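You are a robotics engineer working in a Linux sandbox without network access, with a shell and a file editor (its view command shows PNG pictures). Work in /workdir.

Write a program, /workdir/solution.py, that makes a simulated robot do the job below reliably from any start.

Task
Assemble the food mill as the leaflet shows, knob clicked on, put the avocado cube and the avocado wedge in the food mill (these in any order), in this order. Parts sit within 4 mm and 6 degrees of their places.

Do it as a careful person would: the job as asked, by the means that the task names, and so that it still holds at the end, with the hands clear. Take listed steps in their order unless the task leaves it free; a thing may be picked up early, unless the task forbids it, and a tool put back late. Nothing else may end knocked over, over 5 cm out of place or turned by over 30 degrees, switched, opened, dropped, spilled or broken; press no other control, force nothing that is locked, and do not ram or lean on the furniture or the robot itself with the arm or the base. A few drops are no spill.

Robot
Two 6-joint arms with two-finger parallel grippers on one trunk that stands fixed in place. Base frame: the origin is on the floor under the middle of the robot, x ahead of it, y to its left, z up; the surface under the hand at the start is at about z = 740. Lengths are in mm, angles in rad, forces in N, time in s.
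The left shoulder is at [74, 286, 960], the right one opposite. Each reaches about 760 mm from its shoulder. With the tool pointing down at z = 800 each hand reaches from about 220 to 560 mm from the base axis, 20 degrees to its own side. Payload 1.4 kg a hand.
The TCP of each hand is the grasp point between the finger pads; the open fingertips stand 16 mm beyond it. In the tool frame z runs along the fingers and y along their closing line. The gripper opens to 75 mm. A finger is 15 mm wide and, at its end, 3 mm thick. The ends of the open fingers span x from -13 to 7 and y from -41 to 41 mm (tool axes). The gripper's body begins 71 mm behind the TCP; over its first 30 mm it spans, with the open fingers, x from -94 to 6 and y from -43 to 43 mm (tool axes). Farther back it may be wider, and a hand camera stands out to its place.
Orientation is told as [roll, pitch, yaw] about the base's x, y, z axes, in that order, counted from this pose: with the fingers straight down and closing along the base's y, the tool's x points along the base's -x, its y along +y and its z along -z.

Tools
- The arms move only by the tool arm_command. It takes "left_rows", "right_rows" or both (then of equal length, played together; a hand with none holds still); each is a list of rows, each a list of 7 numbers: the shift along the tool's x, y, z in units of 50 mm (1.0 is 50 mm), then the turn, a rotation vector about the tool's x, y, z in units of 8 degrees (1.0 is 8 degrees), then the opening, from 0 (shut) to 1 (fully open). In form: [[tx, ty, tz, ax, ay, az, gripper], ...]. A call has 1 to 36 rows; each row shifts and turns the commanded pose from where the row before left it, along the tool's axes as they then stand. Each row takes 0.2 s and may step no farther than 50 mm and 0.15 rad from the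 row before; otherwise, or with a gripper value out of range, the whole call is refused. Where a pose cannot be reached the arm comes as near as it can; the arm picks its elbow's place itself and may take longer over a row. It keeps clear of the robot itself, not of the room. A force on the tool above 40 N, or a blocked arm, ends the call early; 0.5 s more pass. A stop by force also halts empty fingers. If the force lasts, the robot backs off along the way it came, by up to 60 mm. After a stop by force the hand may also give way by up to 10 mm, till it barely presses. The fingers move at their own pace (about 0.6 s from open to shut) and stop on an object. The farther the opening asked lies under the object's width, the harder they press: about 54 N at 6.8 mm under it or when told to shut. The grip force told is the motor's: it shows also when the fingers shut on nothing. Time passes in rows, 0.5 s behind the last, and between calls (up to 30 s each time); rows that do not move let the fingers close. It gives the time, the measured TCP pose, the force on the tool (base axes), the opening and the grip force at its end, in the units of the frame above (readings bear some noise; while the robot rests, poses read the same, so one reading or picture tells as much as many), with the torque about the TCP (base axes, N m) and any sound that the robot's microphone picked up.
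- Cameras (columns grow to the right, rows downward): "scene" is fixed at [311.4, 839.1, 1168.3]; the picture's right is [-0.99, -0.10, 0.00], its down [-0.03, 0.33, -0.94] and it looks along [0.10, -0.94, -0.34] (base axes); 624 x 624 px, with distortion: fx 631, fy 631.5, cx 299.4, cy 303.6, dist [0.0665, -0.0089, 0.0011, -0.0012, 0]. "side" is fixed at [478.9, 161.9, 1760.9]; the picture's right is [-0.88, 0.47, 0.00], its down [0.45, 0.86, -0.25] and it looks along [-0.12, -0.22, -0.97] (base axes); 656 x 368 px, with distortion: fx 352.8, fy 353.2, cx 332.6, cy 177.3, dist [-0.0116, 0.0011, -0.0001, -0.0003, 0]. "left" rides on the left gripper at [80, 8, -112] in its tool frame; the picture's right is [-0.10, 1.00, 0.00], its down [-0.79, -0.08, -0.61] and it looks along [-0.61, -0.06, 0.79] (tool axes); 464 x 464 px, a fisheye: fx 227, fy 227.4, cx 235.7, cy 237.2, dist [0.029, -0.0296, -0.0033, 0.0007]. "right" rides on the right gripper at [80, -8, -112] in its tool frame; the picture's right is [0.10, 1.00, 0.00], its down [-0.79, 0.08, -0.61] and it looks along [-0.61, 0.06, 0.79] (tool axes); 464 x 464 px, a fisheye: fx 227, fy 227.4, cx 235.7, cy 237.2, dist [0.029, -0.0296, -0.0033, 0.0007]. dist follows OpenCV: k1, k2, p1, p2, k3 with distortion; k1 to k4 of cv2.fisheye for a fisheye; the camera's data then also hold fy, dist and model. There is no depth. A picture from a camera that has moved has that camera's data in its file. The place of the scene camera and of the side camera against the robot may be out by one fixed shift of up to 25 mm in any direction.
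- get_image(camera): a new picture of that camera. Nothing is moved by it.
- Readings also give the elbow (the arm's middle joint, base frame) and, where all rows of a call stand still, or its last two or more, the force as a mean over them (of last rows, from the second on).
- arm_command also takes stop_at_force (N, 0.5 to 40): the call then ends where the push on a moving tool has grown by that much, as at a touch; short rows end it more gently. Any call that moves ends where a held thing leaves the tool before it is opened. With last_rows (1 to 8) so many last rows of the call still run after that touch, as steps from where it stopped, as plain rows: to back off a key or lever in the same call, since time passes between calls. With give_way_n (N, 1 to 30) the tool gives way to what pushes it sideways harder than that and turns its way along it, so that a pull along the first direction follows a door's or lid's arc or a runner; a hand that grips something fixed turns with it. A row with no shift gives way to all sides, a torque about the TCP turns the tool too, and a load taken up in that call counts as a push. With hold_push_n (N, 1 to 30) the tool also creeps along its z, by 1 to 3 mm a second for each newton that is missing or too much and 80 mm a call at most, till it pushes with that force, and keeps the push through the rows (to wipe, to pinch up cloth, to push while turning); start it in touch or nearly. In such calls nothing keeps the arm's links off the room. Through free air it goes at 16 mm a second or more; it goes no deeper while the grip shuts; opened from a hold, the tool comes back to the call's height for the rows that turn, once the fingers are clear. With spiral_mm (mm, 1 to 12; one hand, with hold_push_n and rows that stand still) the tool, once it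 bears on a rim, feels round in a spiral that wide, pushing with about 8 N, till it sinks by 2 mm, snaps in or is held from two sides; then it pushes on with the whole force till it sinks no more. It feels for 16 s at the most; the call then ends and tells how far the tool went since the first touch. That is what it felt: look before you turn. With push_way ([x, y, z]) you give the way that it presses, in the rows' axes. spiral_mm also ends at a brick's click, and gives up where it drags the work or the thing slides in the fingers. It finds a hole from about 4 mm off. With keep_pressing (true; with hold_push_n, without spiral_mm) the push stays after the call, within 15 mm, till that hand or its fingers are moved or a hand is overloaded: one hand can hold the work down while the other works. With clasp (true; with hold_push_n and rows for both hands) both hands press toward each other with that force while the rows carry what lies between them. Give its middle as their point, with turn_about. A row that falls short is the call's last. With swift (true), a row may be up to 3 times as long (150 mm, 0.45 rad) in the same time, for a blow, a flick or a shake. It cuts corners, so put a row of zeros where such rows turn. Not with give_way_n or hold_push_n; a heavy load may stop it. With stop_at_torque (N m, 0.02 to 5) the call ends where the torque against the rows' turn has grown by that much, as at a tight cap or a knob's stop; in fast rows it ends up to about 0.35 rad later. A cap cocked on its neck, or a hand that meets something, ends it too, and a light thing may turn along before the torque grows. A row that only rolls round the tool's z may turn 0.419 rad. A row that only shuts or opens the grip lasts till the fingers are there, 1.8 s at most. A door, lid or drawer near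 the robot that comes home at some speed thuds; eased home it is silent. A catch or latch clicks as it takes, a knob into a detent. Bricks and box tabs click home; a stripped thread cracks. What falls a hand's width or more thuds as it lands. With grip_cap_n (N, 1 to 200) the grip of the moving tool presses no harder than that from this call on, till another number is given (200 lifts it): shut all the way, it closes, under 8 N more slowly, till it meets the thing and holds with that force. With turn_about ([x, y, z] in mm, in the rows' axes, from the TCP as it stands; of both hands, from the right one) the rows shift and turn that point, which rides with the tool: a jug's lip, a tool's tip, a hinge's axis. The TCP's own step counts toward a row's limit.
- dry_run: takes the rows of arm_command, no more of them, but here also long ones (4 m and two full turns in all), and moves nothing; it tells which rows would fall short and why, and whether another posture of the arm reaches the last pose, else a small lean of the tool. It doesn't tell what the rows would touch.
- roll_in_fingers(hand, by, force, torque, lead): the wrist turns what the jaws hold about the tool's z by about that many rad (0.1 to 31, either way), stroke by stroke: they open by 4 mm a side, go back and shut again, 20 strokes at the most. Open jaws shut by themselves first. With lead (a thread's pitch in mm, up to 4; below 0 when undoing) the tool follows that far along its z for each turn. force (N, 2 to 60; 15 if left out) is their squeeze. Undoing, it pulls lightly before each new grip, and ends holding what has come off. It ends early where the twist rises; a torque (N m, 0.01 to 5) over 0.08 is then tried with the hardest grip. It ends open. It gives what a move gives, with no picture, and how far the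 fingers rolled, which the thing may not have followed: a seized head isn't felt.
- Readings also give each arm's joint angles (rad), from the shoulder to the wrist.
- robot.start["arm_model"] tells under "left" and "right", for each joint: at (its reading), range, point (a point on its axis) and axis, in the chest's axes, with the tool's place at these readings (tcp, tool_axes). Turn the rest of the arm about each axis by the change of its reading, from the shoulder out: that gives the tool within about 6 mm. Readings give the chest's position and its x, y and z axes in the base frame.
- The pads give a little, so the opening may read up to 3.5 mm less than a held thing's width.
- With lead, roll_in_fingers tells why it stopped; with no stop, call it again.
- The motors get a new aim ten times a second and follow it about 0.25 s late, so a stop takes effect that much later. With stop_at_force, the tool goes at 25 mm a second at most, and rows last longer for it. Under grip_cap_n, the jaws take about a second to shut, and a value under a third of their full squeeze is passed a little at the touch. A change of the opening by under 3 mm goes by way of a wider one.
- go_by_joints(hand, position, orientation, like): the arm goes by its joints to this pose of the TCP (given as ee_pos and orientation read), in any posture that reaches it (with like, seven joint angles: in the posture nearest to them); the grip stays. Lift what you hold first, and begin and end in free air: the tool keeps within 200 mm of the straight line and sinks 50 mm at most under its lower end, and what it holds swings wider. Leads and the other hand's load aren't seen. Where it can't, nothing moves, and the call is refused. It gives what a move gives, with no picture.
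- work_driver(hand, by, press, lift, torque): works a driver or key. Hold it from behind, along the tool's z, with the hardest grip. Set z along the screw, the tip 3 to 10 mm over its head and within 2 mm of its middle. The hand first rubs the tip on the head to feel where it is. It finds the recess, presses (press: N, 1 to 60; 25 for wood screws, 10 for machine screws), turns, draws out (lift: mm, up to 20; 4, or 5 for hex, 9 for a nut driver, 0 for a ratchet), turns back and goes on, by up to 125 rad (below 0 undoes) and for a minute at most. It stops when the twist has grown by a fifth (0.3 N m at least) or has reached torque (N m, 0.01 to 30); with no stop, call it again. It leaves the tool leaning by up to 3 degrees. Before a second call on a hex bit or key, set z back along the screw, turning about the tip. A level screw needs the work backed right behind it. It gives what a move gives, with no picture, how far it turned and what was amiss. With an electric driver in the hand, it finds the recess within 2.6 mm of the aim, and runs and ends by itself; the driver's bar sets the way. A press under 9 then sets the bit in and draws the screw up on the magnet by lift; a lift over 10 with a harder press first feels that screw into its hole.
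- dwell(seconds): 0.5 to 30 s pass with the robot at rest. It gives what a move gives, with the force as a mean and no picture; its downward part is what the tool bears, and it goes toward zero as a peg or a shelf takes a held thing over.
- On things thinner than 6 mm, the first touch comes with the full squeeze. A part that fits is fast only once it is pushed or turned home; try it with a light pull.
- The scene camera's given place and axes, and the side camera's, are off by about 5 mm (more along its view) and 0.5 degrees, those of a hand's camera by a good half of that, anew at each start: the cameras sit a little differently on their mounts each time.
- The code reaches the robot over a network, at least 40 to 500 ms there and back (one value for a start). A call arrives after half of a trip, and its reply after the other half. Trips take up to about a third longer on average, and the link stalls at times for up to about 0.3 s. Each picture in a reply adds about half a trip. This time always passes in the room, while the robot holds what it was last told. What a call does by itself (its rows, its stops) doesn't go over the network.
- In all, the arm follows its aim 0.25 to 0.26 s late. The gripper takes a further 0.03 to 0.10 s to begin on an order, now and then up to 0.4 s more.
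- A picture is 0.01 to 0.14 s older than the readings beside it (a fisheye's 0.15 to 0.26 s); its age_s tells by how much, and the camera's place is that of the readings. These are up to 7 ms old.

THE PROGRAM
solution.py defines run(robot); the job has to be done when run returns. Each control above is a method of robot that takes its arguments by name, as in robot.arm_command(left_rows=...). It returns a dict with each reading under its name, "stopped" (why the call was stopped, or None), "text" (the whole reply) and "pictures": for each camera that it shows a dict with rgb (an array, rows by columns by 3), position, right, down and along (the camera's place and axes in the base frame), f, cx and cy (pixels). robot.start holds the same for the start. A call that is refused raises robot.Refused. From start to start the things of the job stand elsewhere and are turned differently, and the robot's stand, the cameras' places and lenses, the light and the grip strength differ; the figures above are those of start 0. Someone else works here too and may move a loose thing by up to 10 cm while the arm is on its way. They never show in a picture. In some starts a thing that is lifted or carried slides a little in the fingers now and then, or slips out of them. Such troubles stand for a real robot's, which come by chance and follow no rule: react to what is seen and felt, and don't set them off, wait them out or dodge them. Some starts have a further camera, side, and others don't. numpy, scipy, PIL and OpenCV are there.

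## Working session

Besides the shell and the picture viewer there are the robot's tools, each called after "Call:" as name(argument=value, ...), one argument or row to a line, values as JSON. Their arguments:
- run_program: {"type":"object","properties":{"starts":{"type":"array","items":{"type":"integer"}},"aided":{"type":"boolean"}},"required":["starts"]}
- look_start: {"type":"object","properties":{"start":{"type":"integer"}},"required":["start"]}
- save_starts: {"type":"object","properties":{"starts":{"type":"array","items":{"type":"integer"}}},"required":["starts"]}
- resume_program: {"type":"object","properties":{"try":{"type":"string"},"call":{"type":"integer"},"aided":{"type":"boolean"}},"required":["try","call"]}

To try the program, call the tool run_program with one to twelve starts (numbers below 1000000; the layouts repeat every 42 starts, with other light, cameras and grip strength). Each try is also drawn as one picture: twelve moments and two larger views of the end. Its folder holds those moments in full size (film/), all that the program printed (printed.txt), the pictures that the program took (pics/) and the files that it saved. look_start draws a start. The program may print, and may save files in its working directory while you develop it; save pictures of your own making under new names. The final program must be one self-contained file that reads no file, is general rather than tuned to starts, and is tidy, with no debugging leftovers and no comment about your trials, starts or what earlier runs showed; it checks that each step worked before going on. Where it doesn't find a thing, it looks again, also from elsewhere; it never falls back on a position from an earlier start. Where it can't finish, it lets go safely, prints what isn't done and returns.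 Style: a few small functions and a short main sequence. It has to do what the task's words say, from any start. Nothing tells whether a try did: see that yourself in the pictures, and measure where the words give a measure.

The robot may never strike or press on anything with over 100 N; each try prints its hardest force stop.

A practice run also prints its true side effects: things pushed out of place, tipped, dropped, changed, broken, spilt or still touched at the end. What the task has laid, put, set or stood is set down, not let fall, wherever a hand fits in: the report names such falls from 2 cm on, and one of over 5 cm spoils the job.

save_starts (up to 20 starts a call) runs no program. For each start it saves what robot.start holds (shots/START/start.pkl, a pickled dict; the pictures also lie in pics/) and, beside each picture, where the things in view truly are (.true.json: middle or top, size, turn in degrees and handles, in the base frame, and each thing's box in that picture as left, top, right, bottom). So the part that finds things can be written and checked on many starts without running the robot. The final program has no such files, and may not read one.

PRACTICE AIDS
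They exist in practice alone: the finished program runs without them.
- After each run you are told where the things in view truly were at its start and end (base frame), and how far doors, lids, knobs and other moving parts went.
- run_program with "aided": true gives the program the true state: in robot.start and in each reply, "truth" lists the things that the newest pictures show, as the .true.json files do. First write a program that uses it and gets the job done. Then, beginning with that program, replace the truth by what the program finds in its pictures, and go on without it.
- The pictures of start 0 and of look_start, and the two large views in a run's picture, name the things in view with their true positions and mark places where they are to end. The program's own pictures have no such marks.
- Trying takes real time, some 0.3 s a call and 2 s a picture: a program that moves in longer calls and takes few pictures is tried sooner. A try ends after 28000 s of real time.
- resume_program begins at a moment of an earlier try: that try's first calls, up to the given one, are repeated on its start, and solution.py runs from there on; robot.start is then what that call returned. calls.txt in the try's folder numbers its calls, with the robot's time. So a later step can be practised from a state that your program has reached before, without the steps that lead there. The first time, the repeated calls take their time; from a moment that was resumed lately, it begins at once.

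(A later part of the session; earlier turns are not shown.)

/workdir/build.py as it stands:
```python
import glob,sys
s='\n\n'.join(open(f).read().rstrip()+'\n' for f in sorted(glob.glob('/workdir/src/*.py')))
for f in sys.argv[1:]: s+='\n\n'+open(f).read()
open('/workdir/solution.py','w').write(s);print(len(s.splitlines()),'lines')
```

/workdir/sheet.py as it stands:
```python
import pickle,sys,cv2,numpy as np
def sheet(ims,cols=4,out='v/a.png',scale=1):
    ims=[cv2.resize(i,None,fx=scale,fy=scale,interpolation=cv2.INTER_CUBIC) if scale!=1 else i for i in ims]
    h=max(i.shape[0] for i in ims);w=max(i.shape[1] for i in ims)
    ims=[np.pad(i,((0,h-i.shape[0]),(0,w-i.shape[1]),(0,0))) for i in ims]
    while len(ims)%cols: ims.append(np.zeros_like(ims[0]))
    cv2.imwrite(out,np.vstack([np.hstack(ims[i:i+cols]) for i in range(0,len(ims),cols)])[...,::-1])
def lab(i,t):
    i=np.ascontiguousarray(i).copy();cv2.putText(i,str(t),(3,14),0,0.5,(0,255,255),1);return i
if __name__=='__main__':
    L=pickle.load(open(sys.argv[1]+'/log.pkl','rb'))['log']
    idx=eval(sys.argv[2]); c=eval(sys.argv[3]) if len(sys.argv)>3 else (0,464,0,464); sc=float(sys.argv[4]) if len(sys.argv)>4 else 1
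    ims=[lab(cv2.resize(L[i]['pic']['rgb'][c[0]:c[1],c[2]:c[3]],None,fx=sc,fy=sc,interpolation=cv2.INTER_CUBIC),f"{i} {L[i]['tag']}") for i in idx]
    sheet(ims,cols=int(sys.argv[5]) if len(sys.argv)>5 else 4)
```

```bash
cd /workdir && cat src/f_search.py src/g_room.py src/h_arm.py
```

```text
# ---------------------------------------------------------------- finding the things

def blend(views, pictures, places):
    """Mean of what the views show at these places; a picture's last channel is its weight."""
    total = np.float32(0)
    for view, picture in zip(views, pictures):
        nearness = np.minimum(1, (250 / norm(places - view.eye, axis=-1, keepdims=True)) ** 3).astype(np.float32)
        total = total + nearness * sample(picture, view.project(places))
    return total[..., :-1] / (total[..., -1:] + 10)


def weighted(picture, weight):
    return (255 * np.dstack([picture, np.ones(weight.shape)]) * weight[..., None]).astype(np.uint8)


class Volume:
    """For each small cell of the space over the counter, the mean colours that the views show in its direction."""
    CELL = np.array([3.0, 3.0, 4.0])

    def __init__(self, views):
        self.low, self.views = np.r_[WORK_AREA[0], TABLE - 4], views
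        pictures = [weighted(colours(view), view.clear) for view in views]
        self.cells = np.stack([blend(views, pictures, counter_grid(3, z)).astype(np.float16) for z in TABLE + np.arange(-4, 112, 4)], 2)
        self.find_counter()

    def find_counter(self):
        """The cells over the counter, and how far each lies behind the foot of the leaflets that lean at its back."""
        wood = ndimage.binary_opening(self.cells[:, :, 1, WOOD] > 0.6, np.ones((3, 3)))
        labels = ndimage.label(wood)[0]
        wood, rows = labels == np.bincount(labels[wood]).argmax(), np.arange(len(wood))[:, None]
        hull = cv2.convexHull(np.argwhere(wood)[:, ::-1].astype(np.int32))
        self.counter = cv2.fillConvexPoly(np.zeros(wood.shape, np.uint8), hull, 1) > 0
        foot = ndimage.median_filter((wood * rows).max(0), 51)
        self.behind = 3 * np.maximum(rows - np.where(self.counter.any(0) & (foot > 110), foot, len(rows)), 0)
        self.counter &= self.behind == 0

    def match(self, thing, places, count=None):
        """How well the colours at these places of a thing's marks agree with it."""
        colour, sign = thing.marks[:count, 3].astype(int), thing.marks[:count, 4]
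        i, j, k = (np.clip((places[..., n] - self.low[n]) / self.CELL[n] + 0.5, 0, self.cells.shape[n] - 1).astype(np.int32)
                   for n in range(3))
        return (self.cells[i, j, k, colour] * (self.counter[i, j] | (sign < 0) | (thing is HOPPER))).astype(np.float32) @ sign / (sign > 0).sum()

    def draw_cells(self, thing, heights, rng):
        """Random places at these heights where a patch of the thing's main colour stands out."""
        layers = self.cells[..., int(thing.marks[0, 3])].astype(np.float32).transpose(2, 0, 1)
        weight = np.maximum(layers - ndimage.uniform_filter(layers, (1, 13, 13)), 0) ** 3 * (self.counter | (thing is HOPPER)) + 1e-9
        sums = np.cumsum(weight, dtype=float)
        ends = np.r_[0, sums.reshape(len(layers), -1)[:, -1]]
        k = np.clip(np.round((heights - self.low[2]) / self.CELL[2]).astype(int), 0, len(layers) - 1)
        _, i, j = np.unravel_index(np.searchsorted(sums, rng.uniform(ends[k], ends[k + 1])), layers.shape)
        return np.c_[np.c_[i, j] * self.CELL[:2] + self.low[:2], heights]


def guesses(thing, volume, floors, tilts, rng, count=100000):
    """Poses at which a thing, resting at one of these heights, agrees with the colours: best first."""
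    yaw, roll = rng.uniform(-np.pi, np.pi, (2, 3000))
    turns = (spin('z', yaw) @ spin('y', np.radians(rng.choice(tilts, 3000))) @ spin('z', roll)).astype(np.float32)
    marks, lowest = apply(turns, thing.marks[:, :3]), (turns[:, 2, :3] @ thing.skin[::len(thing.skin) // 400 + 1].T).min(1)
    which = rng.integers(3000, size=count)
    keys = marks[:, ::len(thing.marks) // 48]
    key = keys.mean(1)[which] if keys[0].std(0).max() < 20 else keys[which, rng.integers(48, size=count)]
    z = rng.choice(floors, count) - lowest[which]
    at = volume.draw_cells(thing, z + key[:, 2], rng) - key
    for number, keep in ((16, 12000), (64, 2000), (None, 2000)):
        best = np.argsort(-volume.match(thing, at[:, None] + marks[which, :number], number))[:keep]
        at, which = at[best], which[best]
    frames = distinct(thing, pose(at) @ turns[which], 30)
    freedom = np.array([1, 1, 0.3, 0, 0, 50 / thing.size]) + (len(tilts) > 1) * np.array([0, 0, 0.5, 1, 1, 0])
    for step in (4, 3, 3, 2, 2, 1.5, 1):
        moves = rng.normal(0, step, (len(frames), 20, 6)) * freedom * (np.arange(20) > 0)[:, None]
        tries = about(apply(frames, thing.middle[None]), nudge(moves)) @ frames[:, None]
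        scores = volume.match(thing, apply(tries, thing.marks[:, :3]))
        frames = tries[np.arange(len(frames)), scores.argmax(1)]
    return frames[np.argsort(-scores.max(1))]


def distinct(thing, frames, count):
    """The first poses that differ from those before them in place or turn."""
    axis = frames[:, :3, 1 if thing in (CUBE, WEDGE) else 2]
    keys = np.hstack([apply(frames, thing.middle[None])[:, 0] / 14, 2 * (axis[:, None] * axis[..., None]).reshape(-1, 9)])
    kept, left = [], np.arange(len(frames))
    while len(left) and len(kept) < count:
        kept.append(left[0])
        left = left[norm(keys[left] - keys[left[0]], axis=1) > 1]
    return frames[kept]


def best_views(views, thing, frame, count):
    points = apply(frame, thing.skin[::len(thing.skin) // 50])
    worth = [np.mean(sample(view.clear, view.project(points))) ** 2 / norm(points.mean(0) - view.eye) for view in views]
    return [views[i] for i in np.argsort(worth)[::-1][:count] if worth[i] > 0]


def refine(thing, frame, views, reaches=(4, 3, 2, 1.5)):
    """A thing's pose from its edges, starting at frame, and the share of its outline that lies on edges."""
    centre, tilt = apply(frame, thing.middle[None])[0], 10 * (frame[2, 2] < 0.999 or len(thing.lies) > 1) + 0.1

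    def place(x, i, j):
        return pose(x[..., 6 + 3 * j:9 + 3 * j]) @ about(centre, nudge(x[..., :6])) @ frame

    spread = np.r_[6, 6, 3, tilt, tilt, 15, np.repeat([view.play for view in views], 3)]
    x, hits, counts = fit([thing], views, place, spread, reaches)
    return about(centre, nudge(x[:6])) @ frame, hits.sum() / (counts.sum() + 10)


def find(thing, volume, floors):
    """The pose at which a thing shows best, and the share of its outline that shows there."""
    others = cKDTree(obstacles(thing)[::3])
    best, rng = (0, 0, None), np.random.default_rng(0)
    for _ in range(4):
        for tilts in [[0]] + [thing.lies] * bool(thing.lies):
            frames = guesses(thing, volume, floors, tilts, rng)
            frames = frames[others.query(apply(frames, thing.middle[None])[:, 0])[0] > 6]
            for frame in distinct(thing, frames, 5 if thing.size < 35 else 3):
                frame, share = refine(thing, frame, best_views(volume.views, thing, frame, 5))
                score = share ** 2 * volume.match(thing, apply(frame, thing.marks[:, :3]))
                best = max(best, (score, share, frame), key=lambda entry: entry[0])
        if best[1] > 0.65:
            break
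    return best[2], best[1]
# ---------------------------------------------------------------- what stands in the way

def clutter(volume, known):
    """Points on top of whatever else hides the counter, on the leaflets, and over the neighbours' low things."""
    places, pictures = counter_grid(3), []
    for view in volume.views:
        colour, free = colours(view), depth_picture(view, places[volume.counter]) < 1e4
        free &= cv2.erode(depth_picture(view, known), np.ones((11, 11))) == 1e4
        pictures.append(weighted(1 - colour[..., WOOD] * (1 - colour[..., YELLOW]), view.clear * free))
    for z in TABLE + np.arange(20, 86, 5):
        solid = blend(volume.views, pictures, counter_grid(3, z))[..., 0] > 0.75
        places[ndimage.binary_dilation(ndimage.binary_opening(solid & volume.counter, np.ones((3, 3)))), 2] = z + 5
    places[volume.behind > 0, 2] = TABLE + 1.4 * volume.behind[volume.behind > 0]
    places[:, ~ndimage.binary_dilation(volume.counter.any(0), iterations=12), 2] = TABLE + 25
    places = places[places[..., 2] > TABLE]
    return places[cKDTree(known[:, :2]).query(places[:, :2], distance_upper_bound=5)[0] > 5]


class Relief:
    """The height of a cloud of points seen from above, widened by each of some margins."""
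    CELL = 1.5

    def __init__(self, points, margins=(2, 4.5, 7.5, 12)):
        self.low = points[:, :2].min(0) - 30
        cells = ((points[:, :2] - self.low) / self.CELL).astype(int)
        top = np.full(cells.max(0) + 20, TABLE, np.float32)
        np.maximum.at(top, tuple(cells.T), points[:, 2].astype(np.float32))
        discs = [cv2.getStructuringElement(cv2.MORPH_ELLIPSE, (2 * round(margin / self.CELL) + 1,) * 2) for margin in margins]
        self.layers = np.dstack([cv2.dilate(top, disc) for disc in discs])

    def headroom(self, frames, body):
        """How far a body stays above the relief at each of these poses, for each margin."""
        flat, out = frames.reshape(-1, 4, 4).astype(np.float32), [np.zeros((0, self.layers.shape[2]))]
        for first in range(0, len(flat), 200):
            points = apply(flat[first:first + 200], body.astype(np.float32))
            i, j = (np.clip((points[..., n] - self.low[n]) / self.CELL, 0, self.layers.shape[n] - 1).astype(np.int32) for n in (0, 1))
            out.append((points[..., 2:] - self.layers[i, j]).min(1))
        return np.vstack(out).reshape(frames.shape[:-2] + self.layers.shape[2:])

    def crowding(self, frames, body):
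        """A cost that grows as the body comes near the relief; inf where it touches."""
        room = self.headroom(frames, body)
        return np.where(room[..., 0] > 0.8, rising(room, 2.5, 0) @ [3, 3, 1, 0.4][:room.shape[-1]], np.inf)


def skins(things):
    return np.vstack([np.zeros((0, 3))] + [apply(thing.frame, thing.skin) for thing in things if thing.frame is not None])


def obstacles(*but):
    return skins(thing for thing in THINGS + [CLUTTER] if thing not in but)


CLUTTER = Shape([(np.zeros((1, 3)), None, None)])
CLUTTER.frame = np.eye(4)
# ---------------------------------------------------------------- the arms

EASY = np.array([[-1.2, -0.9, 1.1, -0.9, 1.1, -0.9], [1.8, 1.4, 2.5, 1.1, 2.04, 0.9]])
HARD = np.array([[-2.0, -1.4, 0.5, -1.4, 0.3, -1.95], [2.6, 1.9, 2.9, 1.38, 2.84, 1.95]])
CAMERA = np.array([80.0, 0.0, -112.0])
HAND_BALLS = np.array([[-4, 11, -4, 29], [-4, -11, -4, 29], [0, 31, -50, 23], [0, -31, -50, 23], [-34, 0, -34, 42],
                       [-80, 22, -63, 35], [-80, -22, -63, 35], [-35, 0, -150, 55], [95, 0, -119, 29]])


def slide(start, end, shares):
    """Poses on the straight way between two poses."""
    return start @ nudge(np.outer(shares, six(inv(start) @ end)))


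def gap(a, b):
    """How far two poses are apart: mm and degrees."""
    way = six(inv(a) @ b)
    return norm(way[..., :3], axis=-1), norm(way[..., 3:], axis=-1)


def trunk_gap(tools):
    """How far a hand stays from the trunk's platform and from the shoulders that stand on it."""
    x, y, z = np.moveaxis(apply(tools, HAND_BALLS[:, :3]), -1, 0)
    platform = np.hypot(np.maximum(x - 156, 0), np.maximum(z - 850, 0))
    return np.min(np.minimum(platform, np.hypot(x - 41, np.abs(y) - 300) - 69) - HAND_BALLS[:, 3], -1)


class Arm:
    """Its true joint angles are the readings q plus offset; aim is the pose that it was last told.
    load is the thing in its fingers, and hold that thing's pose in the tool's frame."""

    def __init__(self, robot, name):
        self.robot, self.name, self.side = robot, name, 1 if name == 'right' else -1
        self.offset = self.usual_offset = np.zeros(6)
        self.opening, self.load, self.hold, self.other = 75.0, None, None, None
        self.read(robot.start)
        self.aim = forward(self.side, self.q)
        self.mount = self.stated = inv(self.aim) @ picture_frame(robot.start['pictures'][name])

    def read(self, reply):
        turn = Rotation.from_euler('xyz', reply[self.name + '_orientation']).as_matrix()
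        self.q = inverse(self.side, pose(reply[self.name + '_ee_pos'], turn) @ spin('y', np.pi))
        self.width, self.reply = reply[self.name + '_width'], reply
        self.correct(self.offset)

    def correct(self, offset):
        self.offset, self.tool = offset, forward(self.side, self.q + offset)
        if self.load:
            self.load.frame = self.tool @ self.hold

    def strain(self, tools):
        """A cost that grows toward the joints' limits and the robot's own body; inf beyond them."""
        q = inverse(self.side, tools)
        near = (22 - trunk_gap(forward(self.side, q - self.offset))[..., None]) / 25
        over = np.concatenate([((q[..., None, :] - EASY) / (HARD - EASY)).max(-2), near], -1)
        return np.where((over < 1).all(-1), 2 * np.sum(np.maximum(over, 0) ** 2, -1), np.inf)

    def rows(self, aims):
        steps = six(inv(np.array([self.aim, *aims[:-1]])) @ aims) / [50, 50, 50, 8, 8, 8]
        return {self.name + '_rows': [[*step, self.opening / 75] for step in steps.tolist()]}

    def can_follow(self, aims):
        return 'short' not in self.robot.dry_run(**self.rows(aims[::-(len(aims) // 36 + 1)][::-1]))['text']

    def send(self, aims, **how):
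        for first in range(0, len(aims), 36):
            self.read(self.robot.arm_command(**self.rows(aims[first:first + 36]), **how))
            self.aim = aims[first:first + 36][-1]
            if self.reply['stopped'] or 'out of reach' in self.reply['text']:
                self.aim = forward(self.side, self.q)
                raise Trouble(f"the {self.name} arm stopped: {self.reply['stopped'] or 'out of reach'}")

    def shift(self, target):
        """Straight to a pose, allowing for the sag that the arm has now; gives how far above it the hand stays."""
        end = target @ inv(self.tool) @ self.aim
        count = int(max(np.divide(gap(self.aim, end), [8, 4]))) + 1
        self.send(slide(self.aim, end, np.minimum(np.arange(1, count + 3) / count, 1)))
        return self.tool[2, 3] - target[2, 3]

    def set_fingers(self, opening, force=200):
        self.opening = opening
        self.send(np.array([self.aim] * 6), grip_cap_n=force)

    def swing(self, path, step):
        """The aims along a path of true joint angles."""
        path = np.vstack([np.linspace(a, b, 8, endpoint=False) for a, b in zip(path, path[1:])] + [path[-1]])
        tools = forward(self.side, path)
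        run = np.r_[0, np.cumsum(np.max(np.divide(gap(tools[:-1], tools[1:]), [[step], [6.5]]), 0))]
        marks = np.linspace(0, run[-1], int(run[-1]) + 2)
        return forward(self.side, np.stack([np.interp(marks, run, column) for column in path.T], -1) - self.offset)

    def route(self, target):
        """The aims that lead straight up, over everything in an arch, and straight down to a pose."""
        body, ceiling = hand_skin(max(self.width, self.opening))[::2], Relief(obstacles(self.load), [26])
        body = np.vstack([body, apply(self.hold, self.load.skin[::len(self.load.skin) // 300 + 1])]) if self.load else body

        def free(tools):
            lowest = (tools[..., 2, :3] @ body.T).min(-1) + tools[..., 2, 3]
            return (ceiling.headroom(tools, body)[..., 0] > 22) & (lowest > TABLE + (45 if self.load else 120)) & (trunk_gap(tools) > 20)

        ends = []
        for end in (self.tool, target):
            column = lifted(end, np.arange(0, 200, 5.0))
            last = (free(column[:-1]) | np.isnan(inverse(self.side, column[1:])).any(1) | (np.arange(39) == 38)
                    | (np.isinf(self.strain(column[1:])) & np.isfinite(self.strain(column[:-1])))).argmax()
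            ends.append(inverse(self.side, column[np.r_[0, :last + 1]]))
        line, raises = np.linspace(ends[0][-1], ends[1][-1], 30), np.outer(np.arange(0, 0.7, 0.025), [0, -1, 0, 0, 0, 0])
        need = free(forward(self.side, line[:, None] + raises)).argmax(1)
        need = np.minimum(np.maximum.accumulate(need), np.maximum.accumulate(need[::-1])[::-1])
        arch = line + raises[1] * ndimage.uniform_filter1d(ndimage.maximum_filter1d(need, 5).astype(float), 5)[:, None]
        legs = [(np.vstack([ends[0], arch[:1]]), 15), (arch, 25 if self.load else 35), (np.vstack([arch[-1:], ends[1][::-1]]), 15)]
        aims = np.vstack([self.swing(*leg)[1:] for leg in legs])
        return np.vstack([slide(self.aim, aims[0], [0.33, 0.67]), aims, aims[[-1, -1]]])

    def travel(self, target):
        self.correct(self.usual_offset)
        self.send(self.route(target))

    def park(self):
        self.travel(pointing([290, -400 * self.side, 1000], -0.3 * self.side, 0.25))

    def look(self, play=0.0):
        view = View(self.robot.get_image(camera=self.name)['pictures'][self.name], self, play)
        mask_hands(view, (view.tool, self.width))
        self.q = view.q
        self.correct(self.offset)
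        return view
```

```bash
cd /workdir && cat src/i_plan.py src/j_look.py
```

```text
# ---------------------------------------------------------------- choosing grips and poses

def grips(spots, pads, headings=range(0, 360, 10), pitches=range(-40, 75, 10)):
    """Tool poses in a thing's frame that bring one of the pads (tool frame) to one of its spots."""
    heading, pitch, i, j = grid(headings, pitches, range(len(spots)), range(len(pads))).T
    return pointing(np.array(spots)[i], np.radians(heading), np.radians(pitch)) @ pose(-np.array(pads)[j])


class Handling:
    """How a thing is gripped (poses, width, force) and how far the fingers must rise to clear it; what it sits
    on in the mill and how high; and from what height on it must be within a tolerance of its way in."""

    def __init__(self, thing, poses, width, force, clear, base, seat, entry, tolerance):
        self.thing, self.poses, self.width, self.force, self.clear = thing, poses, width, force, clear
        self.base, self.seat, self.entry, self.tolerance, self.opening = base, seat, entry, tolerance, width + 14


TIP, PAD, DEEP = (0, 0, 12), (-1, 0, 9), (-4, 0, 4)
FINE_PITCHES = range(-40, 75, 5)
FACE_GRIPS = pose(KNOB.middle) @ spin('x', np.pi / 2) @ grips([(0, 0, 0)], [PAD, TIP], [0, 180], range(0, 360, 10))
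STEPS = [Handling(HOPPER, grips([(102, 0, 61)], [DEEP], [0, 180], FINE_PITCHES), 23, 200, 22, BASIN, 36, 18, 2),
         Handling(DISC, grips([(0, 0, 96)], [DEEP]), 7, 200, 25, HOPPER, SEAT, 16, 2),
         Handling(PADDLE, grips([(0, 0, 44), (0, 0, 54)], [DEEP]), 17.6, 200, 55, DISC, 5, POST_TOP - 5, 1),
         Handling(SPRING, grips([(0, 0, 15)], [PAD, TIP], pitches=FINE_PITCHES), 14.4, 20, 18, DISC, 5 + TUBE_TOP, POST_TOP - 5 - TUBE_TOP, 1.5),
         Handling(KNOB, np.vstack([grips([(0, 0, 12)], [PAD, TIP], pitches=FINE_PITCHES), FACE_GRIPS]), 22.8, 200, 18, DISC, 92, POST_TOP - 92, 1),
         Handling(WEDGE, grips([(0, -7, 16), (0, 7, 16)], [PAD], [90, 270], range(-35, 50, 10)), 21.5, 12, 22, None, 0, RIM, 3),
         Handling(CUBE, grips([(0, 0, 16)], [PAD], [90, 270], range(-35, 50, 5)), 21.5, 12, 22, None, 0, RIM, 3)]


def hold_costs(arms, step, frames, rise, crowding):
    """For each pose of a thing, each arm and each grip: how awkward it is to hold it there and to go straight up by rise."""
    tools, hand = frames[:, None] @ step.poses, hand_skin(step.opening)
    cost = np.stack([np.maximum(arm.strain(tools), arm.strain(lifted(tools, rise))) for arm in arms], 1)
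    _, firsts, tilts = np.unique(np.round(frames[:, 2, :3], 3) + 0, axis=0, return_index=True, return_inverse=True)
    own = [Relief(apply(frames[i], step.thing.skin), (2, 4.5)).crowding(tools[i], hand) for i in firsts]
    cost += np.array(own)[tilts.ravel(), None]
    alive = np.isfinite(cost).any(1)
    cost.swapaxes(1, 2)[alive] += crowding(tools[alive], hand)[:, None]
    return cost


def free_spots(thing):
    """The roomiest spot in each stretch of the counter."""
    points = obstacles(thing)
    spots = grid(np.arange(270, 500, 15), np.arange(-260, 260, 13), [TABLE]).reshape(-1, 5, 8, 3).swapaxes(0, 1).reshape(5, -1, 3)
    room = cKDTree(points[::3, :2]).query(spots[..., :2])[0]
    return spots[range(5), room.argmax(1)][room.max(1) > thing.size + 8]


def resting_poses(thing):
    """Poses in which a thing can be put down on the way, to be gripped anew."""
    turns = [pose(turn=thing.frame[:3, :3])]
    if thing is KNOB and thing.frame[2, 2] < -0.3:
        turns = spin('y', np.radians([[100], [90]])) @ spin('z', np.radians(np.arange(0, 180, 10) * 2)[::1])
    turns = (spin('z', np.radians(np.arange(0, 360, 30)))[:, None] @ np.reshape(turns, (-1, 4, 4))).reshape(-1, 4, 4)
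    points = apply(turns, thing.skin[::3])
    under = np.c_[points.mean(1)[:, :2], points[..., 2].min(1)]
    return (pose(free_spots(thing)[:, None] - under) @ turns).reshape(-1, 4, 4)


def plan(arms, step, goals, goal_costs):
    """The best arm (0 left, 1 right), grip and goal; the goal is a resting pose if no grip serves both ends."""
    world = Relief(obstacles(step.thing))
    start = hold_costs(arms, step, step.thing.frame[None], 60, world.crowding)[0]
    direct = start + goal_costs
    if direct.min() > 7:
        rests = resting_poses(step.thing)
        resting = hold_costs(arms, step, rests, 60, world.crowding)
        detour = start + resting + (resting + goal_costs.min(0)).min((1, 2), keepdims=True) + 4
        if detour.min(initial=np.inf) < direct.min():
            rest, side, grip = np.unravel_index(detour.argmin(), detour.shape)
            return side, step.poses[grip], rests[rest], False, detour.min()
    if np.isinf(direct.min()):
        raise Trouble(f'no grip brings the {step.thing.name} to its place')
    goal, side, grip = np.unravel_index(direct.argmin(), direct.shape)
    return side, step.poses[grip], goals[goal], True, direct.min()


def seat(step, yaw):
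    """A part's pose in the mill, upright on what it sits on."""
    return pose(apply(step.base.frame, step.seat * UP[None])[0]) @ spin('z', yaw)


def seat_goals(arms, step):
    """A part's poses in the mill, and the cost of holding it there for each pose, arm and grip."""
    goals = seat(step, np.radians(np.arange(0, 360, 10)))
    return goals, hold_costs(arms, step, goals, step.entry + 40, Relief(obstacles(step.thing)).crowding)


def avocado_goals(arms, step):
    """The same for poses in which a piece of avocado touches the hopper's inside; low ones cost least."""
    around, out, yaw, tilt = grid(range(0, 360, 15), [27, 32, 37], [70, 90, 110], [0, 17, 34]).T
    goals = (pose(DISC.frame[:3, 3]) @ spin('z', np.radians(around)) @ pose(np.outer(out, [1, 0, 0]))
             @ spin('z', np.radians(yaw)) @ spin('x', -np.radians(tilt)) @ pose(-step.thing.middle))
    world = Relief(obstacles(step.thing), [1.5, 4.5])
    heights = 1 - world.headroom(goals, step.thing.skin[::3])[:, 0]
    goals, heights = lifted(goals, heights)[heights < 48], heights[heights < 48]

    def drop(tools, hand):
        height = np.maximum(2 - world.headroom(tools, hand)[:, 1], 0)
        return np.where(height < 20, height / 5, np.inf)

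    return goals, hold_costs(arms, step, goals, step.entry, drop) + heights[:, None, None] / 5 - 5


def arm_skin(side, tool, width):
    """Points on a hand, and along the middle of the arm."""
    joints = np.array([frame[:3, 3] for frame in links(side, inverse(side, tool))[1:4]])
    return np.vstack([apply(tool, hand_skin(width)), along(joints, 15)])


def viewpoints(arm, spot, tools):
    """Poses from which an arm sees a spot over the mill from the side, while the other hand is at these poses: best first."""
    draws = np.random.default_rng(0).uniform([-np.pi, 0.3, 180, -1.7, -0.05, -0.7], [np.pi, 0.9, 320, 1.7, 0.5, 0.7], (30000, 6))
    bearing, slope, distance, roll, up, across = draws.T
    views = (pointing(spot, bearing, np.pi / 2 - slope) @ pose(-np.outer(distance, UP)) @ spin('z', roll)
             @ spin('x', across) @ spin('y', -up) @ pose(-CAMERA))
    crosswise = np.abs(np.sin(bearing - azimuth(spot - apply(tools[0], CAMERA[None])[0])))
    sights = np.vstack([apply(BASIN.frame, ring(78, 95, 12)), spot + ring(15, 0, 6), spot + ring(15, 25, 6)])
    hidden = 1 - sample(arm.sight.clear, arm.sight.project(apply(arm.sight.tool @ inv(views), sights))).mean(1)
    cost = arm.strain(views) + distance / 50 + 6 * (1 - crosswise) + 4 * np.abs(slope - 0.5) + 20 * hidden
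    order = np.argsort(cost)[:min(2500, np.isfinite(cost).sum())]
    views, cost, hand = views[order], cost[order], hand_skin(arm.opening)[::5]
    busy = cKDTree(np.vstack([arm_skin(-arm.side, tool, 40) for tool in tools]))
    cost += 20 * rising(busy.query(apply(views, hand), distance_upper_bound=80)[0].min(1), 70, 25)
    cost += 30 * rising(Relief(obstacles(), [20]).headroom(views, hand)[:, 0], 40, 10)
    return views[np.argsort(cost)[:min(30, np.sum(cost < 20))]]
# ---------------------------------------------------------------- looking

SURVEY = [  # for the left hand: x, y, heading, pitch, roll
    (300, 330, 0, -10, 0), (290, 120, -20, -10, 0), (430, 0, -40, 20, 0), (545, 40, -25, 30, 0),
    (550, 140, -15, 30, -80), (540, 360, 10, 22, 0), (400, 290, 70, 20, 0), (380, 380, -80, 20, 0)]
FIRM, UPRIGHT, TILTED = np.array([[0.3, 0.3, 0.3, 0.1, 0.1, 0.5], [4, 4, 3, 0.1, 0.1, 6], [4, 4, 3, 6, 6, 6]])
HELD = np.array([2, 0.4, 2, 0.7, 4, 0.7])


def tour(arms):
    """Pictures from all over the counter, one arm after the other."""
    views = []
    for arm in arms:
        for x, y, *angles in SURVEY:
            heading, pitch, roll = np.radians(angles)
            arm.travel(pointing([x, -arm.side * y, 945], -arm.side * heading, pitch) @ spin('z', arm.side * roll))
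            views.append(arm.look(0.3))
        arm.park()
    return views


def calibrate(arms):
    """Learn where the cameras sit, the counter's colour, and how far the joints are from their readings."""
    arms[1].park()
    views, atlas = tour(arms), Atlas()
    for arm in arms:
        own = [view for view in views if view.arm is arm]
        for view in own:
            mask_hands(view)
        arm.mount, arm.wood, arm.sight = find_mount(own[2:6]), wood_tone(own), own[0]
        for view in own:
            view.correct(view.error)
            mask_hands(view, (view.tool, view.width))
            atlas.add(view, 30)
    atlas.adjust([8, 4, 2, 1, 0.7])
    atlas.anchor()
    atlas.adjust([6, 4, 2, 1, 0.7, 0.5, 0.5])
    for arm in arms:
        arm.usual_offset = np.median([view.error for view in views if view.arm is arm], 0)
        arm.correct(arm.usual_offset)
    return views


def locate(views):
    volume = Volume(views)
    for thing in THINGS:
        thing.frame, share = find(thing, volume, TABLE + np.array([0, 4, 12] if thing.size < 70 else [0]))
    CLUTTER.skin = clutter(volume, skins(THINGS))


def cover(view, *but):
    """Points on all that may hide something in a view: the things and the other hand."""
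    other = view.arm.other
    hand = np.vstack([finger_skins(other.width, 1.2), block([-94, -45, -100], [6, 45, -62])])
    return np.vstack([obstacles(CLUTTER, *but), apply(other.tool, hand)])


def best_move(things, views, moves):
    """The one of these moves that puts the things' outlines on the views' edges best; small ones are preferred."""
    centre = things[0].centre
    drift = norm(apply(moves, centre[None])[:, 0] - centre, axis=1) + norm(six(moves)[:, 3:], axis=1) / 2
    score = -0.003 * len(views) * drift
    for view in views:
        depth, outlines = depth_picture(view, cover(view)), []
        for thing in things:
            points, ways, edges = np.hsplit(thing.outline(view, thing.frame), 3)
            outlines.append(np.hstack([apply(thing.frame, points), ways @ thing.frame[:3, :3].T, edges]))
        outline = np.vstack(outlines)
        outline = outline[visible(view, outline[:, :3], depth)]
        if len(outline) > 10:
            score += edge_score(view, moves, outline[::len(outline) // 150 + 1])
    return moves[score.argmax()]


def shifts(reach, step=1.5):
    """Level moves up to this far."""
    return pose(grid(*[np.arange(-reach, reach + 0.1, step)] * 2, [0]))


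def relocate(view, move):
    """Take it that a view's hand truly is where this move brings it."""
    view.correct(inverse(view.arm.side, move @ view.tool) - view.q)
    view.arm.correct(view.error)


def observe(spreads, views, reaches=(5, 4, 3, 2, 1.5)):
    """Fit things, each with how far it may be off, and the views to each other; a held thing is off in the tool's axes.
    Gives the share of each thing's outline that showed where it should."""
    things, count = list(spreads), len(spreads)
    holders = {view.arm.load: j for j, view in enumerate(views)}
    pivots = [views[holders[thing]].tool @ pose(PAD) if thing in holders else pose(thing.centre) for thing in things]
    centre, starts = things[0].centre, [inv(pivot) @ thing.frame for pivot, thing in zip(pivots, things)]

    def drift(x, j):
        return about(centre, nudge(x[..., 6 * (count + j):][..., :6]))

    def moved(x, i):
        frame = pivots[i] @ nudge(x[..., 6 * i:6 * i + 6]) @ starts[i]
        return drift(x, holders[things[i]]) @ frame if things[i] in holders else frame

    spread = np.r_[np.ravel(list(spreads.values())), np.outer([view.play for view in views], [1, 1, 1, 0.12, 0.12, 0.12]).ravel()]
    x, hits, counts = fit(things, views, lambda x, i, j: inv(drift(x, j)) @ moved(x, i), spread, reaches,
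                          [cover(view, *things) for view in views])
    for j, view in enumerate(views):
        relocate(view, drift(x, j))
    for i, thing in enumerate(things):
        thing.frame = moved(x, i)
        if thing in holders:
            arm = views[holders[thing]].arm
            arm.hold = inv(arm.tool) @ thing.frame
    return dict(zip(things, hits.sum(1) / (counts.sum(1) + 5)))
```

```bash
cd /workdir && cat src/k_steps.py dbg.py sh.py ob.py
```

```text
# ---------------------------------------------------------------- handling

def pick(arm, step, grip):
    thing, views = step.thing, []
    arm.opening = step.opening
    arm.travel(lifted(thing.frame @ grip, step.clear + 45))
    for heights in ([step.clear + 20, step.clear], [8, 0]):
        views.append(arm.look())
        thing.frame = best_move([thing], views[-1:], shifts(15 if len(views) == 1 else 6)) @ thing.frame
        share = observe({thing: UPRIGHT if thing.frame[2, 2] > 0.9999 else TILTED}, views)[thing]
        if share < 0.4:
            raise Trouble(f'the {thing.name} is not where it was')
        views[-1].play = 0.6
        for height in heights:
            arm.shift(lifted(thing.frame @ grip, height))
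    arm.set_fingers(0, step.force)
    if not step.width - 7 < arm.width < step.width + 4:
        raise Trouble(f'the fingers missed the {thing.name}')
    arm.load, arm.hold = thing, nudge(six(inv(arm.tool) @ thing.frame @ grip) * [1, 0, 1, 0, 1, 0]) @ inv(grip)
    for _ in range(3):
        arm.shift(lifted(arm.tool, 10))


def let_go(arm, step):
    arm.load = None
    arm.set_fingers(step.opening)
    top = lifted(arm.tool, step.clear + 15)
    arm.shift(lifted(arm.tool, 12))
    arm.shift(top)


def mill_parts(step):
    """The parts that are in the mill before this one."""
    return [BASIN] + [earlier.thing for earlier in STEPS[:min(STEPS.index(step), 5)]]


def post_watcher(arm, spot, tools):
    """Bring the other hand's camera to where it sees this one's work from the side."""
    for view in viewpoints(arm.other, spot, tools):
        aims = arm.other.route(view)
        if arm.other.can_follow(aims):
            return arm.other.send(aims)
    raise Trouble('the free hand finds no place to watch from')


def register(arm, step, views, first):
    thing, mill = step.thing, mill_parts(step)
    if first:
        for view in views:
            relocate(view, inv(best_move(mill, [view], shifts(12))))
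    return observe({thing: HELD * (1 if first else 0.4), **{part: FIRM * first for part in mill}}, views)


def watch(arm, step, first=False):
    """Bring what is known of the held thing and of both hands' places at the mill up to date."""
    return register(arm, step, [arm.look(3 if first else 1), arm.other.look(3 if first else 0.3)], first)


def align(arm, step, goal):
    """Come down until the held thing is just over its way in."""
    for attempt in range(3):
        for heights in ([25, 14], [8, 4]):
            for height in heights:
                arm.shift(lifted(goal, step.entry + height) @ inv(arm.hold))
            watch(arm, step)
        if norm((step.thing.frame - goal)[:2, 3]) < step.tolerance * (1 + attempt / 3):
            return
        arm.shift(lifted(arm.tool, 36))
    raise Trouble(f'the {step.thing.name} does not come over its place')


def lower(arm, step, goal, start):
    for height in np.linspace(start, -2, int(start / 12) + 3)[1:]:
        if arm.shift(lifted(goal, height) @ inv(arm.hold)) > 6:
            break


def press(arm, step):
    down = (-UP @ arm.tool[:3, :3]).tolist()
    arm.read(arm.robot.arm_command(**arm.rows(np.array([arm.aim] * 10)), hold_push_n=20, spiral_mm=3, push_way=down))
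    arm.aim = forward(arm.side, arm.q)


def insert(arm, step, goal):
    thing = step.thing
    tools = lifted(goal @ inv(arm.hold), np.linspace(0, step.entry + 40, 4))
    arm.travel(tools[-1])
    post_watcher(arm, goal[:3, 3] + step.entry * UP, tools)
    watch(arm, step, True)
    align(arm, step, goal)
    lower(arm, step, goal, step.entry + 4)
    watch(arm, step)
    if thing is KNOB:
        press(arm, step)
        watch(arm, step)
    let_go(arm, step)
    observe({thing: TILTED / 2, **{part: 0 * FIRM for part in mill_parts(step)}}, [arm.look(2), arm.other.look(0.3)])
    arm.other.park()


def bring(arms, step):
    goals, costs = (seat_goals if step.base else avocado_goals)(arms, step)
    side, grip, goal, final, cost = plan(arms, step, goals, costs)
    arm = arms[side]
    pick(arm, step, grip)
    insert(arm, step, goal)
    arm.park()


def run(robot):
    arms = [Arm(robot, 'left'), Arm(robot, 'right')]
    arms[0].other, arms[1].other = arms[1], arms[0]
    locate(calibrate(arms))
    for step in STEPS:
        bring(arms, step)
# development harness: recording, overlays, state for resuming
import pickle, time, traceback, os, json, functools
np.set_printoptions(precision=1, suppress=True, linewidth=200)
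NAMES = dict(zip([t.name for t in THINGS], ['yellow pudding basin', 'mill hopper', 'blue tasting dish', 'oak peg board', 'sieve disc', 'crank paddle', 'avocado wedge', 'avocado cube', 'lock knob', 'coil spring']))
LOG = open('log.txt', 'w', buffering=1)
def note(*a): print(f'[{D.n} {D.t:.0f}s]', *a, file=LOG)
class D: n = 0; t = 0; truth = {}; k = 0; arms = []
class Recorder:
    def __init__(s, robot): s.robot, s.start, s.Refused = robot, robot.start, robot.Refused; s.f = open('rec.pk', 'wb')
    def __getattr__(s, name):
        if name.startswith('__'): raise AttributeError(name)
        def call(**k):
            r = getattr(s.robot, name)(**k); D.n += 1; D.t = r.get('t', D.t)
            for t in r.get('truth') or []: D.truth[t['name']] = t
            if r.get('stopped'): note('STOPPED', r['stopped'])
            for l in r.get('text', '').split('\n') if name == 'arm_command' else []:
                if l.split(':')[0].replace('right_', '').replace('left_', '') not in ('t', 'ee_pos', 'orientation', 'wrist_force', 'torque', 'width', 'finger_force', 'joint angles', 'elbow', 'chest position', 'chest axes', 'mean force', 'truth') and 'joints allow' not in l: note('TEXT', l[:300])
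            if name == 'dry_run' and 'short' in r['text']: note('DRY', r['text'][:120])
            pickle.dump((D.n, name, k, {a: b for a, b in r.items() if a != 'pictures'}), s.f); s.f.flush()
            return r
        return call
def tr(th):
    t = D.truth.get(NAMES[th.name]); b = D.truth.get(NAMES['basin'])
    return f"T{np.array(t['centre'])} y{t['yaw']:.0f} t{t['tilt']}" if t else ''
def tiltof(F): return np.degrees(np.arccos(np.clip(F[2, 2], -1, 1)))
def draw(view, items, size=400, pad=14, text='', focus=None):
    Dp = depth_picture(view, np.vstack([apply(f, s.skin) for s, f in items]))
    P = [apply(f, s.outline(view, f, 2.0)[:, :3]) for s, f in items]
    A = view.project(apply(items[0][1], items[0][0].skin[::5]))
    P = [view.project(p[visible(view, p, Dp)]) for p in P]
    c = (A.min(0) + A.max(0)) / 2; r = min(232, max(45, (A.max(0) - A.min(0)).max() / 2 + pad)); k = size / 2 / r
    M = np.array([[k, 0, size / 2 - k * c[0]], [0, k, size / 2 - k * c[1]]])
    im = cv2.warpAffine(view.rgb, M, (size, size), flags=cv2.INTER_CUBIC)
    for p, col in zip(P, [(0, 255, 0), (0, 80, 255), (255, 0, 255), (0, 255, 255), (255, 255, 0), (255, 0, 0), (255, 255, 255)] * 3):
        for u in p @ M[:, :2].T + M[:, 2]: cv2.circle(im, (int(u[0] * 4), int(u[1] * 4)), 3, col, -1, cv2.LINE_AA, 2)
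    cv2.putText(im, text, (3, 14), 0, 0.5, (0, 255, 255), 1)
    return im
_fit = fit
def fit(shapes, views, place, *a, **k):
    out = _fit(shapes, views, place, *a, **k); D.last = (shapes, views, place, out); return out
def packview(v): return {**{k: x for k, x in v.__dict__.items() if k in ('width', 'play', 'q', 'error', 'frame', 'eye', 'tool', 'focal', 'centre', 'lens')}, 'arm': v.arm.name, 'rgb': cv2.imencode('.png', v.rgb)[1], 'clear': cv2.imencode('.png', v.clear)[1]}
def state():
    return dict(n=D.n, frames=[t.frame for t in THINGS], clutter=CLUTTER.skin.astype(np.float32), arms=[{k: (v.name if k == 'load' and v else v) for k, v in a.__dict__.items() if k not in ('robot', 'other', 'reply', 'sight')} | {'sight': packview(a.sight) if hasattr(a, 'sight') else None} for a in D.arms])
def unpack(d, arms):
    v = View.__new__(View); v.__dict__.update(d); v.arm = arms[d['arm'] == 'right']; v.rgb = cv2.imdecode(d['rgb'], -1); v.clear = cv2.imdecode(d['clear'], -1); return v
def restore(S, arms):
    for t, f in zip(THINGS, S['frames']): t.frame = f
    if 'clutter' in S: CLUTTER.skin = S['clutter']
    for a, d in zip(arms, S['arms']):
        a.__dict__.update(d); a.load = next((t for t in THINGS if t.name == d['load']), None); a.sight = d.get('sight') and unpack(d['sight'], arms)
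_observe = observe
def observe(spreads, views, *a, **k):
    before = {t: t.frame for t in spreads}; D.k += 1; tb = [v.tool[:3, 3] for v in views]
    pickle.dump((dict(state(), clutter=np.zeros((1, 3))), {t.name: s for t, s in spreads.items()}, [packview(v) for v in views], dict(D.truth)), open(f'o{D.k:03d}.pk', 'wb'))
    out = _observe(spreads, views, *a, **k); shapes, vs, place, (x, hits, counts) = D.last
    cv2.imwrite(f'o{D.k:03d}.jpg', np.hstack([draw(v, [(s, s.frame) for i, s in enumerate(shapes)], text=f'{D.k} {v.arm.name}') for j, v in list(enumerate(vs))[-2:]])[..., ::-1])
    th = shapes[0]; rel = th.frame[:3, 3] - (DISC.frame[:3, 3] if DISC in shapes[1:] else shapes[-1].frame[:3, 3])
    note(f'o{D.k}', th.name, 'moved', th.centre - apply(before[th], th.middle[None])[0], 'drift', *[v.tool[:3, 3] - t for v, t in zip(views, tb) if v.play], f'tilt{tiltof(th.frame):.1f}', f'rel{rel}' if len(shapes) > 1 else f'z{th.frame[2, 3]:.1f}', ' '.join(f'{s.name[:3]}' + '/'.join(f'{h / (c + 1e-9):.2f}({c:.0f})' for h, c in zip(hits[i], counts[i])) for i, s in enumerate(shapes[:1] + shapes[1:]) if i == 0 or i == len(shapes) - 1), tr(th))
    return out
def traced(f, show):
    @functools.wraps(f)
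    def g(*a, **k):
        out = f(*a, **k); m = show(out, *a, **k)
        if m: note(m)
        return out
    return g
def force(a): return np.array(a.reply.get(a.name + '_mean force', a.reply[a.name + '_wrist_force']))
#(Arm.settle, lambda o, a, t, *x, **k: f'  settle {a.tool[:3, 3] - t[:3, 3]} {gap(a.tool, t)[1]:.1f}deg F{force(a)}')
Arm.shift = traced(Arm.shift, lambda o, a, t, *x, **k: f'    shift {a.tool[:3, 3] - t[:3, 3]} z{a.tool[2, 3]:.1f} lag{forward(a.side, a.q)[:3, 3] - a.aim[:3, 3]} F{force(a)} w{a.width}')
Arm.travel = traced(Arm.travel, lambda o, a, t, *x, **k: f'  travel {a.name} {t[:3, 3]} off {a.tool[:3, 3] - t[:3, 3]} {gap(a.tool, t)[1]:.1f}deg' if norm(a.tool[:3, 3] - t[:3, 3]) > 9 or a.load else '')
Arm.set_fingers = traced(Arm.set_fingers, lambda o, a, *x, **k: f"  fingers {a.width} {a.reply[a.name + '_finger_force']}N")
def desc(side, tool): return f"h{np.degrees(azimuth(-tool[:3, 0])):.0f} p{np.degrees(np.arctan2(-tool[2, 0], -tool[2, 2])):.0f} q{inverse(side, tool)}"
plan = traced(plan, lambda o, arms, st, *x: f'PLAN {st.thing.name} {"LR"[o[0]]} {desc(2 * o[0] - 1, st.thing.frame @ o[1])} -> {desc(2 * o[0] - 1, o[2] @ o[1])} {o[3:]}')
best_move = traced(best_move, lambda o, th, *x: f'  best_move {th[0].name} {apply(o, th[0].centre[None])[0] - th[0].centre}')
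_init = Arm.__init__
def init(a, *x): _init(a, *x); D.arms.append(a)
Arm.__init__ = init
_bring = bring
def bring(arms, step, *a):
    pickle.dump(state(), open(f'state{D.n}.pk', 'wb')); note('==== BRING', step.thing.name); return _bring(arms, step, *a)
_locate = locate
def locate(views, *a):
    pickle.dump((state(), [packview(v) for v in views], dict(D.truth)), open(f'survey{D.n}.pk', 'wb')); out = _locate(views, *a)
    for t in THINGS: note('  found', t.name, t.centre, f'{tiltof(t.frame):.0f}', tr(t))
    return out
_run = run
def run(robot):
    robot = Recorder(robot)
    try: (resumed if 'resumed' in globals() else _run)(robot)
    except Exception: note(traceback.format_exc()); print(traceback.format_exc()[-300:])
    pickle.dump(state(), open(f'state{D.n}.pk', 'wb'))
import sys,cv2,numpy as np
from sheet import sheet
run=sys.argv[1];idx=eval(sys.argv[2]);cols=int(sys.argv[3]) if len(sys.argv)>3 else 2;sc=float(sys.argv[4]) if len(sys.argv)>4 else 1
sheet([cv2.imread(f'runs/{run}/o{i:03d}.jpg')[...,::-1] for i in idx],cols,scale=sc)
from dev import *
NAMES=dict(zip([t.name for t in THINGS],['yellow pudding basin','mill hopper','blue tasting dish','oak peg board','sieve disc','crank paddle','avocado wedge','avocado cube','lock knob','coil spring']))
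BY={t.name:t for t in THINGS}
def unpack(d,arms):
    v=View.__new__(View);v.__dict__.update(d);v.arm=arms[d['arm']=='right'];v.rgb=cv2.imdecode(d['rgb'],-1);v.clear=cv2.imdecode(d['clear'],-1);return v
def restore(S):
    arms=[Arm.__new__(Arm),Arm.__new__(Arm)]
    for t,f in zip(THINGS,S['frames']): t.frame=f
    CLUTTER.skin=S['clutter']
    for a,d,o in zip(arms,S['arms'],arms[::-1]):
        a.__dict__.update(d);a.other=o;a.load=BY.get(d['load']);a.sight=d.get('sight') and unpack(d['sight'],arms)
        if 'tool' not in d: a.correct(a.offset)
    return arms
def obs(run,k):
    S,sp,V,T=pickle.load(open(f'runs/{run}/o{k:03d}.pk','rb'));arms=restore(S)
    return arms,{BY[n]:s for n,s in sp.items()},[unpack(v,arms) for v in V],{t:T.get(NAMES[t.name]) for t in THINGS}
def state(run,n=None):
    if n is None: n=max(int(f.split('state')[1][:-3]) for f in glob.glob(f'runs/{run}/state*.pk'))
    return restore(pickle.load(open(f'runs/{run}/state{n}.pk','rb')))
def rectified(view,centre,half=100,size=800):
    """upright pinhole picture towards centre"""
    z=unit(centre-view.eye);x=unit(np.cross(z,UP));y=np.cross(z,x);u=np.linspace(-half,half,size)
    P=centre+u[None,:,None]*x+u[:,None,None]*y
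    im=cv2.remap(view.rgb,view.project(P).astype(np.float32),None,cv2.INTER_CUBIC);d=norm(centre-view.eye)
    def proj(p): q=p-view.eye;return (np.stack([q@x,q@y],-1)/(q@z)[...,None]*d+half)*(size-1)/2/half
    return im,proj
def dots(im,p,col=(0,255,0),r=3):
    for u in p: cv2.circle(im,(int(u[0]*4),int(u[1]*4)),r,col,-1,cv2.LINE_AA,2)
```

```bash
cd /workdir && python3 build.py dbg.py && cat dev.py && ls runs | tail -30
```

```text
1365 lines
import glob,pickle,json,time,sys
for f in sorted(glob.glob('/workdir/src/*.py')): exec(compile(open(f).read(),f,'exec'))
from sheet import sheet,lab
np.set_printoptions(precision=2,suppress=True,linewidth=200)
def picframe(p):
    return pose(p['position'],Rotation.from_matrix(np.array([p['right'],p['down'],p['along']]).T).as_matrix())
def readframe(r,h): return pose(r[h+'_ee_pos'],Rotation.from_euler('xyz',r[h+'_orientation']).as_matrix())@spin('y',np.pi)
def draw(view,items,size=464,pad=12,g=1,centre=None,r=None,text=''):
    D=depth_picture(view,np.vstack([np.zeros((0,3))]+[apply(f,s.skin) for s,f in items if isinstance(s,Shape)]))
    P=[apply(f,s.outline(view,f,2.0)[:,:3] if isinstance(s,Shape) else s) for s,f in items]
    P=[view.project(p[visible(view,p,D)] if isinstance(s,Shape) else p) for p,(s,f) in zip(P,items)]
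    A=np.vstack(P) if sum(map(len,P)) else np.array([[0,0],[464,464.]])
    c=(A.min(0)+A.max(0))/2 if centre is None else np.array(centre,float);r=r or min(232,(A.max(0)-A.min(0)).max()/2+pad);k=size/2/r
    M=np.array([[k,0,size/2-k*c[0]],[0,k,size/2-k*c[1]]])
    im=cv2.warpAffine((255*(view.rgb/255.)**g).astype(np.uint8),M,(size,size),flags=cv2.INTER_CUBIC)
    for p,col in zip(P,[(0,255,0),(0,80,255),(255,0,255),(0,255,255),(255,255,0),(255,0,0),(255,255,255)]*3):
        for u in p@M[:,:2].T+M[:,2]: cv2.circle(im,(int(u[0]*4),int(u[1]*4)),3,col,-1,cv2.LINE_AA,2)
    return lab(im,text)
004_start2
005_start2
006_start4
007_start2
008_start126
008_start47
008_start50
008_start51
008_start58
008_start59
008_start65
008_start67
008_start69
008_start73
008_start77
008_start86
009_start2
009_start4
010_start0
010_start2
011_start3
011_start6
012_start3
012_start6
013_start0
014_start18
014_start3
```

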